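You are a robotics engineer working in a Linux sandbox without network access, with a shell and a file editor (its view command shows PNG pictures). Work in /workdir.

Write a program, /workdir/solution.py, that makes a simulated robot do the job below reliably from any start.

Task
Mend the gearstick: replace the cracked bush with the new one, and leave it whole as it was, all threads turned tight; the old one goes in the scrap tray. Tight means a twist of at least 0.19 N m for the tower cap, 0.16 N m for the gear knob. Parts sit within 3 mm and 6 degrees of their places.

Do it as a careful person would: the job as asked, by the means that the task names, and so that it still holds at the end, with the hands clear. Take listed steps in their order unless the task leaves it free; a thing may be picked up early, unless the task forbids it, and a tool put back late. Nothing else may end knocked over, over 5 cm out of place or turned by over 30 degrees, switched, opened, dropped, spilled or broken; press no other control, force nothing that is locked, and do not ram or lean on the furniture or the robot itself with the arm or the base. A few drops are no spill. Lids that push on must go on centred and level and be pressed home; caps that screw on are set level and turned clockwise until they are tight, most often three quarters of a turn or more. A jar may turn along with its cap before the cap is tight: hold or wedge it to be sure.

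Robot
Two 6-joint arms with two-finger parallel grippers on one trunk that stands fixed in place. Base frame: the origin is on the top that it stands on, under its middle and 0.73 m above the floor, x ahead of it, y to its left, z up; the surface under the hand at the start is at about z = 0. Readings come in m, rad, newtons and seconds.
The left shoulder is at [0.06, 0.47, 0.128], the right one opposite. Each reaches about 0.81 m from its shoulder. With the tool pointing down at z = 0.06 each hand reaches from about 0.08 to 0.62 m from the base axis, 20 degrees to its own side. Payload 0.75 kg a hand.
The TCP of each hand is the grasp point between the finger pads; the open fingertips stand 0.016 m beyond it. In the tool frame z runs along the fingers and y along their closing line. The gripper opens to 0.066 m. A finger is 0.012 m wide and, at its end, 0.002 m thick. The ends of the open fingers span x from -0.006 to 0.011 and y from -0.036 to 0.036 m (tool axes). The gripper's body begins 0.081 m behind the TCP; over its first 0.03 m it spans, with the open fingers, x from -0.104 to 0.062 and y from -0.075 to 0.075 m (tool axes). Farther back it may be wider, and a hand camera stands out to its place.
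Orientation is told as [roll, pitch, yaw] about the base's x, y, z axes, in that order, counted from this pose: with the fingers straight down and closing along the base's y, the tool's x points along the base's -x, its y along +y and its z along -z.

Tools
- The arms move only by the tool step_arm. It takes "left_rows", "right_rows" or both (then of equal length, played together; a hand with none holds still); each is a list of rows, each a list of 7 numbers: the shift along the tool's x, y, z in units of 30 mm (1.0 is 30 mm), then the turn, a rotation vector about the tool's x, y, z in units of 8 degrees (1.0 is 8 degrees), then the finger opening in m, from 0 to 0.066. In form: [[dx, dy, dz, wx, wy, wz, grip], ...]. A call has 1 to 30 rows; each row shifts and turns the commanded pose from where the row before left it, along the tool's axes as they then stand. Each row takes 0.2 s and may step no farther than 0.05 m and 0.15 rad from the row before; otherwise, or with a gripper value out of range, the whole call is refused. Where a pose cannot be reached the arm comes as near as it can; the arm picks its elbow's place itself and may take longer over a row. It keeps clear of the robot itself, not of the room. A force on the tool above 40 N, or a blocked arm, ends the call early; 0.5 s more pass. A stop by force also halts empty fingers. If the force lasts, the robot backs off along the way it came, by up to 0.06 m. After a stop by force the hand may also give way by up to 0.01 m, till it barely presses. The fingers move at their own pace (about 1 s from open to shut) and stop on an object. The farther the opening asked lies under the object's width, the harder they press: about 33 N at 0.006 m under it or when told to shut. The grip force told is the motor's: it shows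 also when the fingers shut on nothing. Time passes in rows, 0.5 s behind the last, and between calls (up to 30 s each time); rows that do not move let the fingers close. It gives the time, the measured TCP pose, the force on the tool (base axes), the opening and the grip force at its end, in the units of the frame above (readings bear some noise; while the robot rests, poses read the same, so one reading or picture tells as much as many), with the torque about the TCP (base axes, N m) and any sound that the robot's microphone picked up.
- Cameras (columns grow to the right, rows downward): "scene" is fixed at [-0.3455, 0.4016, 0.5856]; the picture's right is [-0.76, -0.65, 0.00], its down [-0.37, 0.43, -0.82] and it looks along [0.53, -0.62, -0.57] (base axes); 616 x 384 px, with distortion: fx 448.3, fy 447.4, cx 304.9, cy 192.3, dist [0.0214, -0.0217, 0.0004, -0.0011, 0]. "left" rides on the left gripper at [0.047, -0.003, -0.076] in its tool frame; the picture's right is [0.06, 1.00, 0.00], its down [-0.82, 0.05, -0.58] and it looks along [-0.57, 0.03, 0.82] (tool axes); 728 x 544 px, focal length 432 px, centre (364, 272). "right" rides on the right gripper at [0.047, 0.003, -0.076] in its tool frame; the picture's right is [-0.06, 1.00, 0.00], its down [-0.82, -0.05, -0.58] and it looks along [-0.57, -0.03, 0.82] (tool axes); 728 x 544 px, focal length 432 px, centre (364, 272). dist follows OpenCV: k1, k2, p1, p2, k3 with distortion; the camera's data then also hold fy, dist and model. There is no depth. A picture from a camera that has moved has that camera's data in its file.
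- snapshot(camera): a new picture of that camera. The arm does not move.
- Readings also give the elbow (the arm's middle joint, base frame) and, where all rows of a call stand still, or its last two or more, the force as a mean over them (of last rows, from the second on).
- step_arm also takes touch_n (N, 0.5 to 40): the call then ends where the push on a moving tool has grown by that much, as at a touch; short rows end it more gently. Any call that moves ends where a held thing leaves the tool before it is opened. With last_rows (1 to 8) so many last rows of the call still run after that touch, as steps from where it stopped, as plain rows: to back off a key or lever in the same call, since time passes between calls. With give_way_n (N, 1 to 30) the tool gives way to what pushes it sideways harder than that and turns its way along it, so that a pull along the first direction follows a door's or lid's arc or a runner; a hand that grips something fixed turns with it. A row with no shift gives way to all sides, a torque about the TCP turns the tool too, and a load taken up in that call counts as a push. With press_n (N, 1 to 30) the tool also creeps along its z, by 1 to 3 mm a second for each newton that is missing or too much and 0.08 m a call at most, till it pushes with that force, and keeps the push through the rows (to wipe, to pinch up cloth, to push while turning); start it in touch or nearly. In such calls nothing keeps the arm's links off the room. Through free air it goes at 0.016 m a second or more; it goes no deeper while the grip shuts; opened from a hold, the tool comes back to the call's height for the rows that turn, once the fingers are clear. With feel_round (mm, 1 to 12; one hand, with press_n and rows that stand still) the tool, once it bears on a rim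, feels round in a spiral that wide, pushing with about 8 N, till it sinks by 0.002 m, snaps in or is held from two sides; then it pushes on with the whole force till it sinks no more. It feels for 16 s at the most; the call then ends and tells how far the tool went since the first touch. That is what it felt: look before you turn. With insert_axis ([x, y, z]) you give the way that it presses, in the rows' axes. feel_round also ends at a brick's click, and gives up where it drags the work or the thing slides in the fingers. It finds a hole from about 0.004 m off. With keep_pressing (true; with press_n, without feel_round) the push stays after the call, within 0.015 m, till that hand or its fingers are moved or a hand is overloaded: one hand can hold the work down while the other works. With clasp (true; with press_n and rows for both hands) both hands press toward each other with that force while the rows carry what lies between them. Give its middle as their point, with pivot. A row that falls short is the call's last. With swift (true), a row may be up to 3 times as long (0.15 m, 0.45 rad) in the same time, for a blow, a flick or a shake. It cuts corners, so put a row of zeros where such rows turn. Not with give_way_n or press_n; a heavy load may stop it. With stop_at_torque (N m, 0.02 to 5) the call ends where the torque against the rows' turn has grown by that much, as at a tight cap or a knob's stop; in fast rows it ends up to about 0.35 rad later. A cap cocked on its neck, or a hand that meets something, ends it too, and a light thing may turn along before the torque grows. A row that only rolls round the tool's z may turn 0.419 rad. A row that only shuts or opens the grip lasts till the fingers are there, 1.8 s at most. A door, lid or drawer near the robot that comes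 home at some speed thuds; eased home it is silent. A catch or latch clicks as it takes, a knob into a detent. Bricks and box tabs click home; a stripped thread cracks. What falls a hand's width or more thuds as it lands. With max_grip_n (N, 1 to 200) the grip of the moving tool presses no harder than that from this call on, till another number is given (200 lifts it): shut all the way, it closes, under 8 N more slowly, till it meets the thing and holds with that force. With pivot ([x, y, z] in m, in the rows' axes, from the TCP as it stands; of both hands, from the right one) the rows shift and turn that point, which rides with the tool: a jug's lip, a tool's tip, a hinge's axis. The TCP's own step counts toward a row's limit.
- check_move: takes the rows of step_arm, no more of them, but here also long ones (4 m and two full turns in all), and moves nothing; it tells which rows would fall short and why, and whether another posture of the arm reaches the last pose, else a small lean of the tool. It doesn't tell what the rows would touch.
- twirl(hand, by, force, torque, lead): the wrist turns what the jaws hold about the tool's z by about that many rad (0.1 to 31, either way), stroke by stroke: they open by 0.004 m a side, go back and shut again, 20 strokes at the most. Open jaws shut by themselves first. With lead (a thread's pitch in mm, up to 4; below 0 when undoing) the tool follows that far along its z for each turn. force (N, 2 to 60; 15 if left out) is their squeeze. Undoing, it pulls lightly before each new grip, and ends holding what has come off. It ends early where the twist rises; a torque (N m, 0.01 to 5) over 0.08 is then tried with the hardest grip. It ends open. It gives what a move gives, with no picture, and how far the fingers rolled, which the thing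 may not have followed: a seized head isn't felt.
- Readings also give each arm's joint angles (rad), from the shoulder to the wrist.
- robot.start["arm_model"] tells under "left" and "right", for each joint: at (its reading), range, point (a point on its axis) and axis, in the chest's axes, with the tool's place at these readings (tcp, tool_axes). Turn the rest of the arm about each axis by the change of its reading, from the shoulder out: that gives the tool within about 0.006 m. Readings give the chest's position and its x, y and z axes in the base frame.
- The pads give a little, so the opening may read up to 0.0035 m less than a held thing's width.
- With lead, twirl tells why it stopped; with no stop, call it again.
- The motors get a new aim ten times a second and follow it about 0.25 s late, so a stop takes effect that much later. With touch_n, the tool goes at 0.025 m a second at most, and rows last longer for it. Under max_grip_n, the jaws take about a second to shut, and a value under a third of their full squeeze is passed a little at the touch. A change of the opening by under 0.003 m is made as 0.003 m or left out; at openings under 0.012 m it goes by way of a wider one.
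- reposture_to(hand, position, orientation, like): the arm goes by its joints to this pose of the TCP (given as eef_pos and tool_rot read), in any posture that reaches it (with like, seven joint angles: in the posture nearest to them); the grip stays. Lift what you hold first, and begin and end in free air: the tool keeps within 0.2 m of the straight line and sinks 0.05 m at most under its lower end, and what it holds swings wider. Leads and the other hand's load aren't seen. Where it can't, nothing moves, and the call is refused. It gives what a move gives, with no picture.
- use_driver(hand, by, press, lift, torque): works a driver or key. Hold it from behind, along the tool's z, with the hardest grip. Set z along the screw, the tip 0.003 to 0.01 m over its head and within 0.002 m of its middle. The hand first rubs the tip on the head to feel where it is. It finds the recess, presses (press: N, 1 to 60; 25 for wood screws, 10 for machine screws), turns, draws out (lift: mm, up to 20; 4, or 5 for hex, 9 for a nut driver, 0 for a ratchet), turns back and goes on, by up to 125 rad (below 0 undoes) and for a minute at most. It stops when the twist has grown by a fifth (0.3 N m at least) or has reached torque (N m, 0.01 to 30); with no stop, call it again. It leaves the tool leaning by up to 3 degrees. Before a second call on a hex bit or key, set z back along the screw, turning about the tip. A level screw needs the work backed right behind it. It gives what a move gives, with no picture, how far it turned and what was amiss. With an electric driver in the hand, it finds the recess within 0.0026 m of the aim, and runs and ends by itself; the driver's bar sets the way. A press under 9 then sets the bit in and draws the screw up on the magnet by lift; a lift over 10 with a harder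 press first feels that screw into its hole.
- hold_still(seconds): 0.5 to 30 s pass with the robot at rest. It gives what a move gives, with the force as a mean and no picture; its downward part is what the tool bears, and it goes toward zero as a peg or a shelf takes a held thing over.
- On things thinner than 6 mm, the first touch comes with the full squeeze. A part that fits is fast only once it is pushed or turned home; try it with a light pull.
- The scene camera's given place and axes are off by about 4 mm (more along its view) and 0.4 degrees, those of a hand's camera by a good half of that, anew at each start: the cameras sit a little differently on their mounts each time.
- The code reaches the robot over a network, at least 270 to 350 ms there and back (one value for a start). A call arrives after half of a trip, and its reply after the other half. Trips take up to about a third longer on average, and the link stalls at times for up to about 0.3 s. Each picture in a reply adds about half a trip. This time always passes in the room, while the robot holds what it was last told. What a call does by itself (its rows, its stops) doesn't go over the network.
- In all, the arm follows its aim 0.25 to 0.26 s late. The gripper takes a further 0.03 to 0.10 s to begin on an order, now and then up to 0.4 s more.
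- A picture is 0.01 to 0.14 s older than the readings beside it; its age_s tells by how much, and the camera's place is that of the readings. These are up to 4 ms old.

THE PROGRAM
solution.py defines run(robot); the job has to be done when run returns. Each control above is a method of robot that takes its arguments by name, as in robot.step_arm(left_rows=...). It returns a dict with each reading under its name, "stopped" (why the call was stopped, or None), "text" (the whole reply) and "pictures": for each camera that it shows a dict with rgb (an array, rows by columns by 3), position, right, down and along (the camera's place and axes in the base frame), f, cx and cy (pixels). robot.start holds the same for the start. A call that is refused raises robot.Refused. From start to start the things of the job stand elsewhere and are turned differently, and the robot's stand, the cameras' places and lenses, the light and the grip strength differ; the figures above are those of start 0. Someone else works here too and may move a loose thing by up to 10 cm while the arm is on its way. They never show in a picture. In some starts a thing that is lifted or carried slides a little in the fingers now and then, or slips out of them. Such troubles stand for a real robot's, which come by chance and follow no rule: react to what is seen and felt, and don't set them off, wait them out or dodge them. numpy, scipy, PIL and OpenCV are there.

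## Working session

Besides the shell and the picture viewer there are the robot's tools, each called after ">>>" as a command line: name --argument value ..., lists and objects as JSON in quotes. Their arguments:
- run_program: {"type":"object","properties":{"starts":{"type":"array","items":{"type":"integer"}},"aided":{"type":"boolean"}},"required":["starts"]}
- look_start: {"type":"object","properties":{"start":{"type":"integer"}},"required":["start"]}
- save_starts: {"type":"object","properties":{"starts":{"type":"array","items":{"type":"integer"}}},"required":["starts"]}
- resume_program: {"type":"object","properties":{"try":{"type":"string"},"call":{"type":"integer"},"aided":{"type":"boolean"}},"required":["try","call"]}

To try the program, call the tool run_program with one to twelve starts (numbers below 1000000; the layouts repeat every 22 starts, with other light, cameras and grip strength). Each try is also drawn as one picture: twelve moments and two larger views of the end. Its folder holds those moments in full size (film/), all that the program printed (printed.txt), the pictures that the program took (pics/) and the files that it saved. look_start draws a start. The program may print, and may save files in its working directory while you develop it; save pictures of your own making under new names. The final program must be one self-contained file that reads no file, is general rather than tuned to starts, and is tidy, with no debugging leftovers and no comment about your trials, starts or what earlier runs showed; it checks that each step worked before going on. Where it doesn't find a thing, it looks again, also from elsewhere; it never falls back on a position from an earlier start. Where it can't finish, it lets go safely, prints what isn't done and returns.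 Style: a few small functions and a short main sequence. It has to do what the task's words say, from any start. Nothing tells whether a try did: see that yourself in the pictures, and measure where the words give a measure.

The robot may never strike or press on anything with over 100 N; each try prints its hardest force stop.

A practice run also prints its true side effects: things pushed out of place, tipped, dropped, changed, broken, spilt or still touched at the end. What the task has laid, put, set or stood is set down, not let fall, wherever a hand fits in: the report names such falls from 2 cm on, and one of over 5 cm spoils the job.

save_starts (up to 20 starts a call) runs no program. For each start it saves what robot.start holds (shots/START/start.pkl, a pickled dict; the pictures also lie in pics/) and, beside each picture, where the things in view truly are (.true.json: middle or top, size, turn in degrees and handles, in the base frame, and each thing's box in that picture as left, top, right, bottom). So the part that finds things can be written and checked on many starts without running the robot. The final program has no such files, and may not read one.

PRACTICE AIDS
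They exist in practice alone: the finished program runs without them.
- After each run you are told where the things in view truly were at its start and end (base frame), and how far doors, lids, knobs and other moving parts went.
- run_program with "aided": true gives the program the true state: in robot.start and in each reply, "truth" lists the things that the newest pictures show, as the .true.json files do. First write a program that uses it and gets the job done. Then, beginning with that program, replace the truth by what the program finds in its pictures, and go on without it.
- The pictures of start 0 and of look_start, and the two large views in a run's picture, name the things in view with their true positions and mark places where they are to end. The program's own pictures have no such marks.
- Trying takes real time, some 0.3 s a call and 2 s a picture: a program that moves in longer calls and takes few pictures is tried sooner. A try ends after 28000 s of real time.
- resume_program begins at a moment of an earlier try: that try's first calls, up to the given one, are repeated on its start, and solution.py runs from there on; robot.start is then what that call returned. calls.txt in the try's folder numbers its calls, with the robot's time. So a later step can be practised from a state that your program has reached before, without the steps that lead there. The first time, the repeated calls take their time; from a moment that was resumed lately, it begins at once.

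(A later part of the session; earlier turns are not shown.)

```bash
        hand.slide(moved(hand.tool, -Z * 0.025), ease=False)
    raise Mishap(f'the {part.name} does not catch its thread')


def tighten(hand, part, rise):
    frictions = []
    for _ in range(12):
        frictions.append(grip_on_lever(hand, part, rise, STROKE))
        hand.play([hand.row()], max_grip_n=200)
        twist = 0.0
        while hand.angles[5] > -STROKE:
            hand.roll(0.4 if twist < 0.12 else 0.1, part.pitch)
            twist = hand.twist - np.median(frictions)
            if twist > TIGHT:
                return
        rise = max(rise - part.pitch * STROKE / np.pi, 0)
    raise Mishap(f'the {part.name} does not come tight')


def back_off(hand):
    hand.release(hand.width + 0.02)
    hand.go(at_height(hand.tool, CARRY), 0.006)
    hand.release()


# ---------------------------------------------------------------- the job

def take_off(hands, part):
    hand = hands[0]
    find_spot(hand)
    if lift_off(hand, part):
        set_down(hand, hand.spot)


def put_on(hands, part):
    hand = hands[0]
    rise = height_on_lever(hand, part, False)
    if rise is None:
        hand, rise = fetch(hands, part), part.thread - part.pitch
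        lower_onto_lever(hand, part)
        if part.pitch:
            start_thread(hand, part)
    if part.pitch:
        tighten(hand, part, rise)
    back_off(hand)
    rise = height_on_lever(hands[0], part, True)
    if rise is None or rise > 0.002:
        take_off(hands, part)
        raise Mishap(f'the {part.name} is not on its seat')


def find_tray(hand):
    for view in survey(hand):
        tray = find_box(view, RED, TRAY_SIZE, 0.02)
        if tray is not None:
            return tray
    raise Mishap('the scrap tray is not to be seen')


def scrap(hands, part):
    hand = hands[1]
    find_spot(hand)
    if not lift_off(hand, part):
        hand = fetch(hands[::-1], part)
    set_down(hand, find_tray(hand)[:3, 3])
    tray = find_tray(hand)
    hand.travel(hand.over(tray[:3, 3], 0.14, back=0.03))
    place = find_part(hand.look(), part)
    if place is None or (abs(apply(inv(tray), place[:3, 3])[:2]) > np.divide(TRAY_SIZE, 2)).any():
        raise Mishap(f'the {part.name} is not in the tray')


def let_go(hand):
    """Free the hand without dropping what it holds."""
    hand.read(hand.robot.hold_still(seconds=1))
    if hand.load and hand.width > 0.4 * hand.load.width and hand.slide(at_height(hand.tool, CARRY), 0.01):
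        set_down(hand, hand.spot)
    elif not hand.resting:
        back_off(hand)


def attempt(hands, job, step, *arguments):
    """Do a step, and again after a mishap; True once it has worked."""
    for _ in range(5):
        try:
            for hand in hands:
                if hand.opening < OPEN:
                    let_go(hand)
            step(*arguments)
            return True
        except (Mishap, hands[0].robot.Refused) as mishap:
            print(f'Trouble ({job}): {mishap}')
    return False


def run(robot):
    hands = left, right = Hand(robot, 'left'), Hand(robot, 'right')
    left.other, right.other = right, left
    steps = [(f'calibrate the {hand.side} hand', calibrate, hand) for hand in (right, left)]
    steps += [(f'take off the {part.name}', take_off, hands, part) for part in (KNOB, GAITER, CAP, SPRING)]
    steps += [('scrap the cracked bush', scrap, hands, OLD_BUSH)]
    steps += [(f'put on the {part.name}', put_on, hands, part) for part in STACK]
    while steps and attempt(hands, *steps[0]):
        steps.pop(0)
    for hand in hands:
        attempt(hands, 'clear the hands', hand.rest)
    print('Not done: ' + ', '.join(step[0] for step in steps) if steps else 'The gearstick is mended.')
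EOF
cat > dev/dbg.py <<'EOF'


# ================= development hooks
import pickle, sys, time, builtins, traceback
np.set_printoptions(precision=1,suppress=True,linewidth=220,floatmode='fixed')
LOG=open('log.txt','w'); ST=dict(t=0,n=0,shot=-1,truth=None,depth=0); SHOTS=[]; FITS=[]
def log(*a): print('%4d %5.0f'%(ST['n'],ST['t']),' '*ST['depth']+str(a[0]),*a[1:],file=LOG,flush=True)
def f3(v): return '['+' '.join('%.1f'%x for x in v)+']'
def fp(T): return 'None' if T is None else f3(T[:3,3]*1e3)+' ax'+f3(np.degrees(np.arcsin(np.clip(T[:3,2],-1,1))))
def hs(h): return '%s p%s w%.1f Fz%.0f Mz%.2f q7 %.2f'%(h.side[0],f3(h.tool[:3,3]*1e3),h.width*1e3,h.push,h.twist,h.angles[5])
def tr(name):
    for t in ST['truth'] or []:
        if name in t['name'] and 'leaflet' not in t['name'] and 'centre' in t: return 'TRUE %s t%s'%([round(v*1e3) for v in t['centre']],t.get('tilt'))
    return ''
class Proxy:
    def __init__(s,r): s.r=r; s.start=r.start; s.Refused=r.Refused
    def __getattr__(s,k):
        def f(**kw):
            r=getattr(s.r,k)(**kw); ST['n']+=1; ST['t']=r.get('clock',ST['t'])
            if k=='snapshot': ST['shot']+=1; ST['truth']=r.get('truth'); ST['pic']=r['pictures'][kw['camera']]
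            if k=='step_arm':
                skip=('stopped','clock','left_','right_','chest','left joints allow','right joints allow','the commanded pose now')
                ex=[l for l in r['text'].split('\n') if not l.startswith(skip)]
                if ex or r['stopped']: log('!!',r['stopped'],ex)
            if k=='check_move' and 'short' in r['text']: log('check:',r['text'][:130])
            return r
        return f
def wrapfn(owner,name,post=None,pre=True):
    fn=getattr(owner,name) if not isinstance(owner,dict) else owner[name]
    def g(*a,**k):
        if pre: log(name,*[x.name for x in a if isinstance(x,Part)],*[x.side for x in a if isinstance(x,Hand)]); ST['depth']+=1
        try: r=fn(*a,**k)
        except Mishap as e:
            if not hasattr(e,'seen'): e.seen=1; log('MISHAP',e)
            raise
        finally: ST['depth']-=pre
        if post:
            m=post(r,*a)
            if m: log(name,m)
        return r
    setattr(owner,name,g) if not isinstance(owner,dict) else owner.update({name:g})
G=globals()
for n in 'calibrate take_off put_on scrap lift_off pick_up set_down lower_onto_lever start_thread tighten let_go find_gearstick'.split(): wrapfn(G,n)
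def fitpost(r,v,shapes,guesses,doubt,*a):
    ST['fit']=r; FITS.append(dict(n=ST['pn'] if hasattr(v,'n')==0 else v.n,camera=v.camera.copy(),T=r[0],score=r[1],uv=v.project(v.outline(shapes,r[0])[0]).astype(np.float16),who=sys._getframe(2).f_code.co_name+'<'+sys._getframe(3).f_code.co_name))
wrapfn(View,'fit',fitpost,False)
def lookpost(v,h,*a): v.n=ST['n']; ST['pn']=v.n; SHOTS.append(dict(n=v.n,side=h.side,tool=h.tool,mount=h.mount,mat=h.mat,width=h.width,gear=h.gear,load=h.load and h.load.name,hold=h.hold,truth=ST['truth'],f=(ST['pic']['f'],ST['pic']['cx'],ST['pic']['cy'])))
wrapfn(Hand,'look',lookpost,False)
sc=lambda:'sc%.2f'%ST['fit'][1]
wrapfn(G,'calibrate_camera',lambda r,h:fp(ST['fit'][0])+sc(),False)
wrapfn(G,'locate',lambda r,h,*a:'%s g%s yaw%.1f skew%s sag%.1f %s'%(sc(),f3(h.gear[:2,3]*1e3),np.degrees(heading(h.gear[:3,0])),f3(np.degrees(rotvec(h.skew))),h.sag*1e3,tr('gearstick')),False)
wrapfn(G,'height_on_lever',lambda r,h,p,e:'%s %s %s %s'%(p.name,r and round(r*1e3,1),sc(),tr(p.name)),False)
wrapfn(G,'check_hold',lambda r,h:'%s tilt%.1f %s %s %s'%(f3(h.hold[:3,3]*1e3),np.degrees(tilt_in_hand(h)),sc(),hs(h),tr(h.load.name)),False)
wrapfn(G,'find_part',lambda r,v,p:'%s %s %s'%(p.name,fp(r),tr(p.name)),False)
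wrapfn(G,'find_box',lambda r,*a:fp(r)[:18],False)
wrapfn(G,'free_spot',lambda r,*a:None if r is None else f3(r[:2]*1e3),False)
wrapfn(View,'fit_part',lambda r,v,p,*a:'%s %s %s'%(fp(r[0]),sc(),tr(p.name)) if sys._getframe(2).f_code.co_name=='pick_up' else None,False)
wrapfn(Hand,'grasp',lambda r,h,*a:hs(h),False)
wrapfn(Hand,'slide',lambda r,h,T,*a:'%s to %.0f %s'%(r,T[2,3]*1e3,hs(h)),False)
TW=[]
def rollpost(r,h,a,*p):
    if 0<a<0.41 and p: TW.append('%.2f'%h.twist); return None
wrapfn(Hand,'roll',rollpost,False)
_rel=Hand.release
def rel(h,*a):
    if TW: log('twists',' '.join(TW),hs(h)); TW.clear()
    return _rel(h,*a)
Hand.release=rel
wrapfn(Hand,'go',lambda r,h,T,tol=0.001:'miss %s'%f3(h.error(T)[:3]*1e3) if norm(h.error(T)[:3])>2*tol else None,False)
_run=run
def run(robot):
    try: _run(Proxy(robot))
    except Exception: log(traceback.format_exc()); raise
    finally: pickle.dump((SHOTS,FITS),open('fits.pkl','wb')); log('end cpu %.0f'%time.process_time())
EOF
cat > dev/mk <<'EOF'
#!/bin/bash
cd /workdir; cat dev/sol.py dev/dbg.py > solution.py
EOF
chmod +x dev/mk; dev/mk
cat > dev/t8.py <<'EOF'
import sys,pickle,time; sys.path.insert(0,'dev')
from sol import *
import vis
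from types import SimpleNamespace as NS
np.set_printoptions(precision=2,suppress=True,linewidth=200)
for k in(2,5,7,10):
    st=pickle.load(open(f'shots/{k}/start.pkl','rb')); L=pickle.load(open(f'runs/024_start{k}/log.pkl','rb'))
    for i in(0,10):
        s,r,h=L[i]; H=Hand(NS(start=st,snapshot=lambda camera:r),h); H.read(s); H.travel=lambda *a:None
        t=time.time(); calibrate_camera(H); d=(H.mount[:3,3]-vis.cam_mount(k,h)[:3,3])*1e3; t1=time.time()
        find_gearstick(H,STACK); v=H.look(); p=find_part(v,NEW_BUSH); tr=find_box(v,RED,TRAY_SIZE,0.02)
        print(k,h[0],d,H.gear[:2,3]*1e3,np.degrees(rotvec(H.skew)),'bush',None if p is None else (p[:3,3]*1e3,p[:3,2]),'tray',None if tr is None else tr[:2,3]*1e3,free_spot(v,H),'%.1f %.1f'%(t1-t,time.time()-t1))
    print('   ',[(t['name'],t['centre'],t['tilt']) for t in st['truth'] if t['name'] in('new bush','scrap tray')] if 'truth' in st else [(t['name'],t.get('centre'),t.get('tilt')) for t in L[0][1]['truth'] if t['name'] in('new bush','scrap tray')])
EOF
python3 dev/t8.py
```

```text
2 l [ 0.12  0.08 -0.09] [187.67  -5.78] [ 1.2  -1.34  0.01] bush (array([221.15, 137.91,  17.82]), array([-0.16,  0.41, -0.9 ])) tray [ 112. -248.] [0.28 0.1  0.  ] 0.4 1.1
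2 r [ 0.06 -0.13 -0.01] [169.55 -23.99] [ 1.57 -1.69  0.01] bush (array([194.47, 112.92,  18.9 ]), array([-0.73,  0.67,  0.12])) tray [176. 188.] [ 0.2  -0.16  0.  ] 0.4 1.0
    [('new bush', [0.217, 0.126, 0.016], 26), ('scrap tray', None, None), ('scrap tray', [0.106, -0.28, 0.018], 0)]
5 l [0.03 0.07 0.16] [172.39  33.04] [0.34 1.66 0.01] bush (array([ 46.29, 197.88,  16.15]), array([-0.01, -0.01,  1.  ])) tray [ 140. -216.] [0.2 0.2 0. ] 0.4 1.1
5 r [ 0.05 -0.25  0.03] [191.35  26.65] [ 2.31 -0.47  0.02] bush (array([ 65.24, 171.38,  17.25]), array([-0.01,  0.03,  1.  ])) tray [ 132. -164.] [ 0.25 -0.1   0.  ] 0.3 0.9
    [('new bush', [0.047, 0.193, 0.01], 0), ('scrap tray', None, None), ('scrap tray', [0.14, -0.181, 0.018], 0)]
7 l [ 0.06  0.19 -0.18] [194.39  -7.05] [-2.11 -1.01 -0.02] bush (array([192.15, 164.56,  23.86]), array([-0.01, -0.02,  1.  ])) tray [ 112. -224.] [0.29 0.12 0.  ] 0.3 1.1
7 r [ 0.09 -0.16 -0.17] [179.79 -21.51] [-0.39 -1.76 -0.01] bush None tray [  88. -236.] [ 0.24 -0.15  0.  ] 0.2 0.9
    [('new bush', [0.185, 0.155, 0.019], 0), ('scrap tray', None, None), ('scrap tray', [0.097, -0.251, 0.018], 0)]
10 l [-0.14 -0.01  0.02] [142.29 -13.6 ] [-0.55  0.93  0.01] bush (array([ -4.62, -88.12,  19.43]), array([-0.99, -0.05,  0.11])) tray [ 148. -248.] [0.21 0.11 0.  ] 0.3 1.1
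10 r [ 0.04 -0.04  0.05] [132.05 -17.72] [-0.28  0.1   0.  ] bush (array([-18.04, 243.57,  18.53]), array([ 0.01, -0.03,  1.  ])) tray [132. 196.] [ 0.18 -0.15  0.  ] 0.3 0.9
    [('new bush', [-0.023, 0.25, 0.019], 0), ('scrap tray', None, None), ('scrap tray', [0.119, -0.275, 0.018], 0)]
```

```bash
cd /workdir; ls; ls dev; cat dev/mk dev/L; sed -n 1,400p dev/sol.py
```

```text
__pycache__
dev
pics
runs
shots
solution.py
start0
sum.py
L
arm.py
ba.py
base.py
col.py
dbg.py
ex1.py
ex2.py
ex3.py
ex4.py
exh.py
fd.pkl
fing.py
jm.py
kin.py
lay.py
look1.py
mk
model8.py
mont.py
plate1.py
plate2.py
plate3.py
plot.py
pr.sh
sol.py
t1.py
t2.py
t3.py
t4.py
t5.py
t6.py
t7.py
t8.py
vis.py
#!/bin/bash
cd /workdir; cat dev/sol.py dev/dbg.py > solution.py
#!/bin/bash
d=$(ls -d /workdir/runs/* | tail -1); [ -n "$1" ] && d=$(ls -d /workdir/runs/$1* | tail -1)
sed -E -e 's/, /,/g; s/  */ /g; s/\[ /[/g; s/ y-90 t0//g; s/new bush \[164,94,16\] y-7 t90; //; s/gaiter \[261,38,19\] y-87 t0; //; s/knob \[259,119,19\] y-141 t0//; s/;? ?cracked bush \[129,-13,64\] y-9. t0//; s/the commanded pose now lies.*got//' $d/log.txt; tail -1 $d/calls.txt
"""Mend the gearstick: take it apart, scrap the cracked bush, fit the new one and build it up again.

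Things are found by their colour and measured by fitting their outlines to the edges in a hand camera's
picture. Such fits also tell each hand how far its own readings are off. Shapes are written in millimetres,
all other lengths in metres.
"""
from collections import namedtuple
from dataclasses import dataclass
from itertools import product

import cv2
import numpy as np
from numpy.linalg import inv, norm
from scipy.spatial.transform import Rotation


class Mishap(Exception):
    """A step did not work out."""


# ---------------------------------------------------------------- geometry

X, Y, Z = np.eye(3)


def turn(vector):
    return Rotation.from_rotvec(vector).as_matrix()


def rotvec(R):
    return Rotation.from_matrix(R).as_rotvec()


def pose(R=np.eye(3), p=(0, 0, 0)):
    T = np.eye(4)
    T[:3, :3], T[:3, 3] = R, p
    return T


def moved(T, shift):
    return pose(T[:3, :3], T[:3, 3] + shift)


def at_height(T, z):
    return moved(T, Z * (z - T[2, 3]))


def apply(T, points):
    return points @ T[:3, :3].T + T[:3, 3]


def heading(vector):
    return np.arctan2(vector[1], vector[0])


def wrap(angle):
    return (angle + np.pi) % (2 * np.pi) - np.pi


def pointing_down(yaw, lean=0.0):
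    """Orientation of a tool that points down and then leans about its closing line."""
    return turn(Z * yaw) @ np.diag([-1.0, 1, -1]) @ turn(Y * lean)


# ---------------------------------------------------------------- what the things look like

Shape = namedtuple('Shape', 'solids tops bottoms')      # convex bodies; flat faces seen from above; from below


def lathe(*profile):
    """Points of a round body with these (height, radius) pairs."""
    a = np.linspace(0, 2 * np.pi, 48, endpoint=False)
    return np.vstack([np.c_[r * np.cos(a), r * np.sin(a), np.full_like(a, z)] for z, r in profile]) / 1000


def block(x, y, *heights):
    return np.array(list(product((-x, x), (-y, y), heights))) / 1000


def turned(solids, tops=(), bottoms=()):
    return Shape([lathe(*s) for s in solids], [lathe(t) for t in tops], [lathe(b) for b in bottoms])


def raised(shape, z, floor):
    """The shape lifted by z, less what is sunk below floor."""
    return Shape(*([np.maximum(body + Z * z, (-1, -1, floor)) for body in group] for group in shape))


# Colours: bounds on log(red / green), log(blue / green) and log(green), each less that of the table's mat.
MAT = (-0.07, -0.08, -1.4), (0.06, 0.08, 1.0)
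WOOD = (0.2, -0.6, -1.4), (0.48, -0.08, 1.0)
PALE = (0.06, -0.05, -0.6), (0.21, 0.17, 2.0)
BLACK = (0.06, -0.05, -4.0), (0.25, 0.2, -0.45)
RED = (0.5, -0.3, -4.0), (3.0, 0.3, 1.0)
NAVY = (-0.2, 0.14, -2.0), (0.04, 0.38, 0.6)
BLUE = (-1.5, 0.4, -4.0), (-0.1, 2.0, 1.0)


@dataclass(frozen=True, eq=False)
class Part:
    name: str
    colour: tuple
    shape: Shape            # about its middle, z up
    seat: float             # height of its middle on the gearstick
    width: float
    grip: float             # the TCP is this far above its middle when it is held
    squeeze: float          # N
    pitch: float = 0.0      # of its thread
    thread: float = 0.0     # how far it rises on the thread


BUSH = turned([[(-10, 15.5), (9.5, 15.5)]], [(9.5, 15.5), (9.5, 6.3)], [(-10, 15.5), (-10, 13)])
OLD_BUSH = Part('cracked bush', WOOD, BUSH, 0.064, 0.031, 0.018, 15)
NEW_BUSH = Part('new bush', PALE, BUSH, 0.064, 0.031, 0.014, 15)
SPRING = Part('spring', BLUE, turned([[(-8, 7.8), (-7, 8.8), (7, 8.8), (8, 7.8)]], [(7, 6)], [(-7, 6)]),
              0.082, 0.018, 0.011, 12)
CAP = Part('tower cap', PALE, turned([[(-22.5, 26.4), (13.6, 26.4), (17, 25.3)], [(17, 12), (22, 12)]],
                                     [(17, 25.3), (22, 12), (22, 6.6)], [(-22.5, 26.4), (-22.5, 22)]),
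           0.077, 0.053, 0.010, 25, pitch=0.002, thread=0.007)
GAITER = Part('gaiter', BLACK, turned([[(-19, 22), (-13.5, 22)], [(-13.5, 16), (-6, 20.2), (-2, 12)],
                                       [(-3, 13), (0.5, 17.5), (4, 9)], [(3.5, 9), (7, 12.5), (13, 7.9)],
                                       [(13, 7.9), (18.5, 7.9)]], [], [(-19, 19)]),
              0.113, 0.044, -0.001, 12)
KNOB = Part('gear knob', RED, turned([[(-18.6, 12.9), (-9.5, 12.9)], [(-11.5, 14.1), (-1.5, 18.2), (5.5, 18.9),
                                       (13, 16.5), (16.5, 11.9), (19, 3)]], [], [(-18.6, 12.9), (-18.6, 4)]),
            0.1695, 0.038, 0.007, 25, pitch=0.00125, thread=0.008)
STACK = [NEW_BUSH, SPRING, CAP, GAITER, KNOB]

TOWER_TOP, LEVER_TIP = 0.062, 0.160
LEVER = turned([[(62, 5), (149, 5)], [(149, 3.9), (160, 3.9)]], [(160, 3.2)])
BASE = [turned([[(22, 21.7), (61.5, 21.7)]], [(61.5, 21.7)]), Shape([block(30.7, 43.9, 12, 22.5)], [], []),
        Shape([block(55, 75, 0, 12.5)], [block(54.6, 74.6, 12.5)], [])]
PLATE_SIZE, TRAY_SIZE = (0.11, 0.15), (0.11, 0.15)

# A finger's sharp corners, then the rest of it (tool axes, y from its pad), and the body of the gripper.
FINGER = np.array([(-23.86, 6.09, -46), (-1.69, -0.15, 14.46), (7.02, -0.08, 14.54), (8.12, 2.09, 14.21),
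                   (15.76, 18.21, -23.33), (25, 60, -40), (-35, 60, -50), (-35, 8, -62)]) / 1000
GRIPPER = np.array(list(product((-0.104, 0.07), (-0.075, 0.075), (-0.07, -0.16))))


def fingers(opening, corners=FINGER):
    return [(corners + Y * opening / 2) * (1, side, 1) for side in (1, -1)]


def below(part):
    """The parts that go on the lever before this one."""
    return [other for other in STACK if other.seat < part.seat]


def lever_above(z):
    return raised(LEVER, 0, z)


def gearstick(parts):
    """Shapes of the gearstick with these parts on it, from the top down."""
    shapes = [raised(part.shape, part.seat, TOWER_TOP) for part in reversed(parts)] + BASE
    first = int(KNOB in parts)
    shapes.insert(first, lever_above(np.vstack(shapes[first].solids)[:, 2].max()))
    return shapes


# ---------------------------------------------------------------- seeing

CELL = 0.004
TABLE = np.mgrid[-0.1:0.46:CELL, -0.4:0.4:CELL].transpose(1, 2, 0)
FIXED = 1e-5            # the doubt about what a fit is not to change


def tones_of(rgb):
    r, g, b = cv2.split(np.log(cv2.GaussianBlur(rgb.astype(np.float32), (0, 0), 1.2) + 6))
    return np.dstack([r - g, b - g, g])


def mat_tone(rgb):
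    tones = tones_of(rgb)
    greenish = (tones[..., :2] < -0.01).all(2) & (tones[..., 2] > 3.8)
    if greenish.mean() < 0.03:
        raise Mishap('the table is not in view')
    return np.median(tones[greenish], 0)


class View:
    """A picture and the place that it was taken from."""

    def __init__(self, picture, camera, mat):
        self.focal, self.centre = picture['f'], np.array([picture['cx'], picture['cy']]) - 0.5
        self.camera, self.tones = camera, tones_of(picture['rgb']) - mat
        self.image = cv2.GaussianBlur(np.sqrt(picture['rgb'].astype(np.float32)), (0, 0), 0.7)
        self.hidden = np.zeros(self.image.shape[:2], np.uint8)

    def project(self, points):
        points = (points - self.camera[:3, 3]) @ self.camera[:3, :3]
        return np.float32(points[..., :2] / np.maximum(points[..., 2:], 0.005) * self.focal + self.centre)

    def point_at(self, pixel, z):
        ray = self.camera[:3, :3] @ np.r_[pixel - self.centre, self.focal]
        return self.camera[:3, 3] + ray * (z - self.camera[2, 3]) / ray[2]

    def silhouette(self, solids, T, grow=0):
        mask = np.zeros_like(self.hidden)
        for body in solids:
            cv2.fillConvexPoly(mask, np.int32(cv2.convexHull(self.project(apply(T, body))) * 8), 1, shift=3)
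        return cv2.dilate(mask, None, iterations=grow)

    def mask(self, colour):
        return cv2.inRange(self.tones, *colour) & 1 - self.hidden

    def from_above(self, colour, z):
        """Which cells of the table show this colour at height z."""
        pixels = self.project(np.dstack([TABLE, np.full(TABLE.shape[:2], z)]))
        return cv2.remap(self.mask(colour), pixels, None, cv2.INTER_NEAREST)

    def rim(self, body, hidden):
        """Visible points along a convex body's outline, each with its outward normal in the picture."""
        corners = cv2.convexHull(self.project(body), returnPoints=False)[:, 0]
        hull = body[np.r_[corners, corners[0]]]
        sides = np.diff(self.project(hull), axis=0)
        length = np.r_[0, np.cumsum(norm(sides, axis=1))]
        along = np.arange(1.5, min(length[-1], 5000), 3)
        points = np.stack([np.interp(along, length, c) for c in hull.T], 1)
        normals = sides[np.searchsorted(length, along) - 1] @ [[0, -1], [1, 0]]
        u, v = np.round(self.project(points)).astype(int).T
        seen = (u > 3) & (v > 3) & (u < hidden.shape[1] - 4) & (v < hidden.shape[0] - 4)
        seen[seen] = hidden[v[seen], u[seen]] == 0
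        return np.c_[points, normals / norm(normals, axis=1)[:, None]][seen]

    def outline(self, shapes, T):
        """Visible edge points and normals of shapes of which each hides the later ones."""
        edges, hidden, eye = [], self.hidden, apply(inv(T), self.camera[:3, 3])
        for solids, tops, bottoms in shapes:
            mask = self.silhouette(solids, T)
            inside = cv2.erode(mask, None, iterations=2)
            faces = [f for f in tops if f[0, 2] < eye[2]] + [f for f in bottoms if f[0, 2] > eye[2]]
            edges += [self.rim(apply(T, body), hidden | inside) for body in solids]
            edges += [self.rim(apply(T, face), hidden | 1 - inside) for face in faces]
            hidden = hidden | cv2.dilate(mask, None, iterations=2)
        return np.hsplit(np.vstack(edges), [3])

    def nearest_edges(self, pixels, normals, reach):
        """How many pixels along each normal a clear edge lies, and how strong it is."""
        t = np.arange(-reach - 1, reach + 1.1, 0.5)
        lines = pixels[:, None] + t[:, None] * normals[:, None]
        beside = (normals @ [[0, 1], [-1, 0]])[:, None]
        colours = np.mean([cv2.remap(self.image, np.float32(lines + k * beside), None, cv2.INTER_LINEAR,
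                                     borderMode=cv2.BORDER_REPLICATE) for k in (-1.5, 0, 1.5)], 0)
        slope, t = norm(colours[:, 2:] - colours[:, :-2], axis=2), t[2:-2]
        a, b, c = slope[:, :-2], slope[:, 1:-1], slope[:, 2:]
        merit = np.minimum(b, 1.5) * (b >= a) * (b >= c) * np.exp(-(t / reach) ** 2)
        best = np.arange(len(b)), merit.argmax(1)
        fraction = (a - c)[best] / np.minimum((a + c - 2 * b)[best], -1e-6) / 4
        return t[best[1]] + np.clip(fraction, -0.25, 0.25), b[best] * (merit[best] > 0)

    def fit_from(self, shapes, guess, doubt, reaches):
        T, stiffness = guess, np.diag(1 / np.square(doubt))
        for reach in reaches:
            points, normals = self.outline(shapes, T)
            if len(points) < 15:
                return guess, 0.0
            pixels = self.project(points)
            offset, strength = self.nearest_edges(pixels, normals, reach)
            pull = np.stack([((self.project(points + 1e-3 * e) - pixels) * normals).sum(1) for e in (X, Y, Z)], 1)
            J = 1e3 * np.c_[pull, np.cross(points - T[:3, 3], pull)]
            back, x = np.r_[guess[:3, 3] - T[:3, 3], rotvec(guess[:3, :3] @ T[:3, :3].T)], np.zeros(6)
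            for scale in np.array([2, 1, 0.6, 0.4, 0.3, 0.25]) * reach:
                weight = np.minimum(strength, 1) / (1 + ((offset - J @ x) / scale) ** 2) ** 2 * 4 / reach ** 2
                x = np.linalg.solve(J.T * weight @ J + stiffness, J.T * weight @ offset + stiffness @ back)
            T = pose(turn(x[3:]) @ T[:3, :3], T[:3, 3] + x[:3])
        return T, np.mean((abs(offset - J @ x) < 1) * np.minimum(strength / 0.5, 1))

    def fit(self, shapes, guesses, doubt, reaches=(16, 12, 9, 6, 4, 3, 2, 2)):
        """The pose that best lays the shapes' outlines on edges, and the share of them that then lies on one.

        doubt tells how far a guess may be off: along x, y and z, then about them.
        """
        return max((self.fit_from(shapes, guess, doubt, reaches) for guess in guesses), key=lambda f: f[1])

    def fit_part(self, part, guesses, doubt):
        """The pose of a part, or None unless both its outline and its colour are there."""
        T, score = self.fit([part.shape], guesses, doubt)
        area = self.silhouette(part.shape.solids, T) & 1 - self.hidden
        coloured = (area & self.mask(part.colour)).sum() / max(area.sum(), 1)
        return (T, score) if score > 0.45 and coloured > 0.35 else (None, 0.0)


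def around(T, step, axes=(X, Y)):
    """Guesses on a small grid about a pose."""
    return [moved(T, step * np.dot(k, axes)) for k in product((0, -1, 1), repeat=len(axes))]


def find_box(view, colour, size, z):
    """Rough pose of a box of this colour and size on the table, or None."""
    evidence = 1.0 * view.from_above(colour, z) - view.from_above(MAT, z) - view.from_above(WOOD, z)
    grid, found = np.mgrid[-30:31, -30:31].transpose(1, 2, 0) * CELL, []
    for yaw in np.radians(np.arange(0, 180, 4)):
        outside = (abs(grid @ turn(Z * yaw)[:2, :2]) - np.divide(size, 2)).max(2)
        kernel = 2.0 * (outside < 0) - (outside < 0.02)
        match = cv2.filter2D(evidence, -1, kernel / abs(kernel).sum(), borderType=cv2.BORDER_CONSTANT)
        found.append((match.max(), yaw, *TABLE.reshape(-1, 2)[match.argmax()]))
    score, yaw, x, y = max(found)
    return pose(turn(Z * yaw), (x, y, 0)) if score > 0.35 else None


def stances(part, middle):
    """A part standing, upside down and lying in eight directions."""
    lying = [turn(Z * k * np.pi / 4) @ turn(X * np.pi / 2) for k in range(8)]
    return [pose(R, middle) for R in [np.eye(3), turn(X * np.pi)] + lying]


def find_part(view, part):
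    """Pose of a part that lies about, or None."""
    mask = cv2.morphologyEx(view.mask(part.colour), cv2.MORPH_OPEN, np.ones((3, 3)))
    _, _, stats, centres = cv2.connectedComponentsWithStats(mask)
    found = [(None, 0.0)]
    for area, centre in zip(stats[1:, cv2.CC_STAT_AREA], centres[1:]):
        middle = view.point_at(centre, 0.004 + part.width / 2)
        expected = np.pi * (part.width / 2 * view.focal / norm(middle - view.camera[:3, 3])) ** 2
        in_reach = -0.06 < middle[0] < 0.45 and abs(middle[1]) < 0.38 and norm(middle[:2]) > 0.07
        if in_reach and 0.25 < area / expected < 2.5:
            found.append(view.fit_part(part, stances(part, middle), (0.01, 0.01, 0.005, 0.2, 0.2, 0.2)))
    return max(found, key=lambda f: f[1])[0]


def free_spot(view, hand):
    """The roomiest level place for a part, well away from the lever."""
    room = np.maximum(*(cv2.distanceTransform(cv2.medianBlur(view.from_above(colour, z), 3), cv2.DIST_L2, 5)
                        for colour, z in ((MAT, 0), (WOOD, 0.009)))) * CELL
    x, y = TABLE[..., 0], TABLE[..., 1] * hand.sign
    from_lever = norm(TABLE - hand.gear[:2, 3], axis=2)
    allowed = (0.07 < x) & (x < 0.29) & (0.08 < y) & (y < 0.3) & (from_lever > 0.14) & (np.hypot(x, y) > 0.16)
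    best = np.where(allowed, np.minimum(room, 0.052) - 0.02 * from_lever, -1).argmax()
    return np.r_[TABLE.reshape(-1, 2)[best], 0] if room.flat[best] > 0.027 else None


# ---------------------------------------------------------------- moving

OPEN = 0.066
CARRY = 0.22            # height of the TCP at which the hand and its load clear the gearstick
STROKE = 2.85           # how far the wrist rolls either way
MAX_LEAN = 0.65         # how far the hand may lean next to the table
JOINTS = [0, 1, 3, 4, 5, 6]
DEAD_BAND = np.array([3, 9, 4.5, 1, 0.5, 3]) / 1000     # how far friction makes each joint trail its command


class Hand:
    """One arm. Its poses are corrected by what its camera has seen of the gearstick."""

    def __init__(self, robot, side):
        self.robot, self.side, self.sign = robot, side, 1 if side == 'left' else -1
        model = robot.start['arm_model'][side]
        self.zeros, self.axes = np.array(model['at'])[JOINTS], np.array(model['axis'])[JOINTS]
        self.pivots = np.array(model['point'])[JOINTS] + robot.start['chest position']
        self.skew, self.sag, self.trail = np.eye(3), 0.0, np.zeros(6)
        self.opening, self.load, self.hold = OPEN, None, None       # the part held, and its pose in tool axes
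        self.gear = self.mat = self.spot = self.other = None
        self.resting = False
        self.read(robot.start)
        picture = robot.start['pictures'][side]
        axes = Rotation.from_matrix(np.transpose([picture[k] for k in ('right', 'down', 'along')])).as_matrix()
        self.mount = inv(self.tool) @ pose(axes, picture['position'])

    def read(self, reply):
        self.angles = np.array(reply[self.side + '_joint angles'])[JOINTS]
        R = Rotation.from_euler('xyz', reply[self.side + '_tool_rot']).as_matrix() @ pointing_down(0)
        self.reading = pose(R, reply[self.side + '_eef_pos'])
        self.width = reply[self.side + '_width']
        self.push, self.twist = reply[self.side + '_ft_force'][2], reply[self.side + '_moment'][2]

    @property
    def tool(self):
        swing = turn(self.axes[0] * self.angles[0])
        return pose(swing @ self.skew @ swing.T @ self.reading[:3, :3], self.reading[:3, 3] + Z * self.sag)

    def set_gear(self, seen, yaw):
        """Correct the hand's pose so that the gearstick as seen stands level on the table, turned by yaw."""
        fix, swing, tcp = turn(Z * yaw) @ seen[:3, :3].T, turn(self.axes[0] * self.angles[0]), self.tool[:3, 3]
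        foot = tcp + fix @ (seen[:3, 3] - tcp)
        self.skew, self.sag = swing.T @ fix @ swing @ self.skew, self.sag - foot[2]
        self.gear = pose(turn(Z * yaw), foot * (1, 1, 0))

    def look(self, in_tool_axes=False):
        picture = self.robot.snapshot(camera=self.side)['pictures'][self.side]
        if self.mat is None:
            self.mat = mat_tone(picture['rgb'])
        tool = pose() if in_tool_axes else self.tool
        view = View(picture, tool @ self.mount, self.mat)
        view.hidden = view.silhouette(fingers(self.width), tool, 3)
        if self.load and not in_tool_axes:
            view.hidden |= view.silhouette(self.load.shape.solids, tool @ self.hold, 6)
        return view

    def jacobian(self):
        T, columns = pose(), []
        for axis, pivot, angle in zip(self.axes, self.pivots, self.angles - self.zeros):
            w = T[:3, :3] @ axis
            columns.append(np.r_[np.cross(w, self.reading[:3, 3] - apply(T, pivot)), w])
            T = T @ pose(turn(axis * angle), pivot) @ pose(p=-pivot)
        return np.transpose(columns)

    def error(self, target):
        tool = self.tool
```

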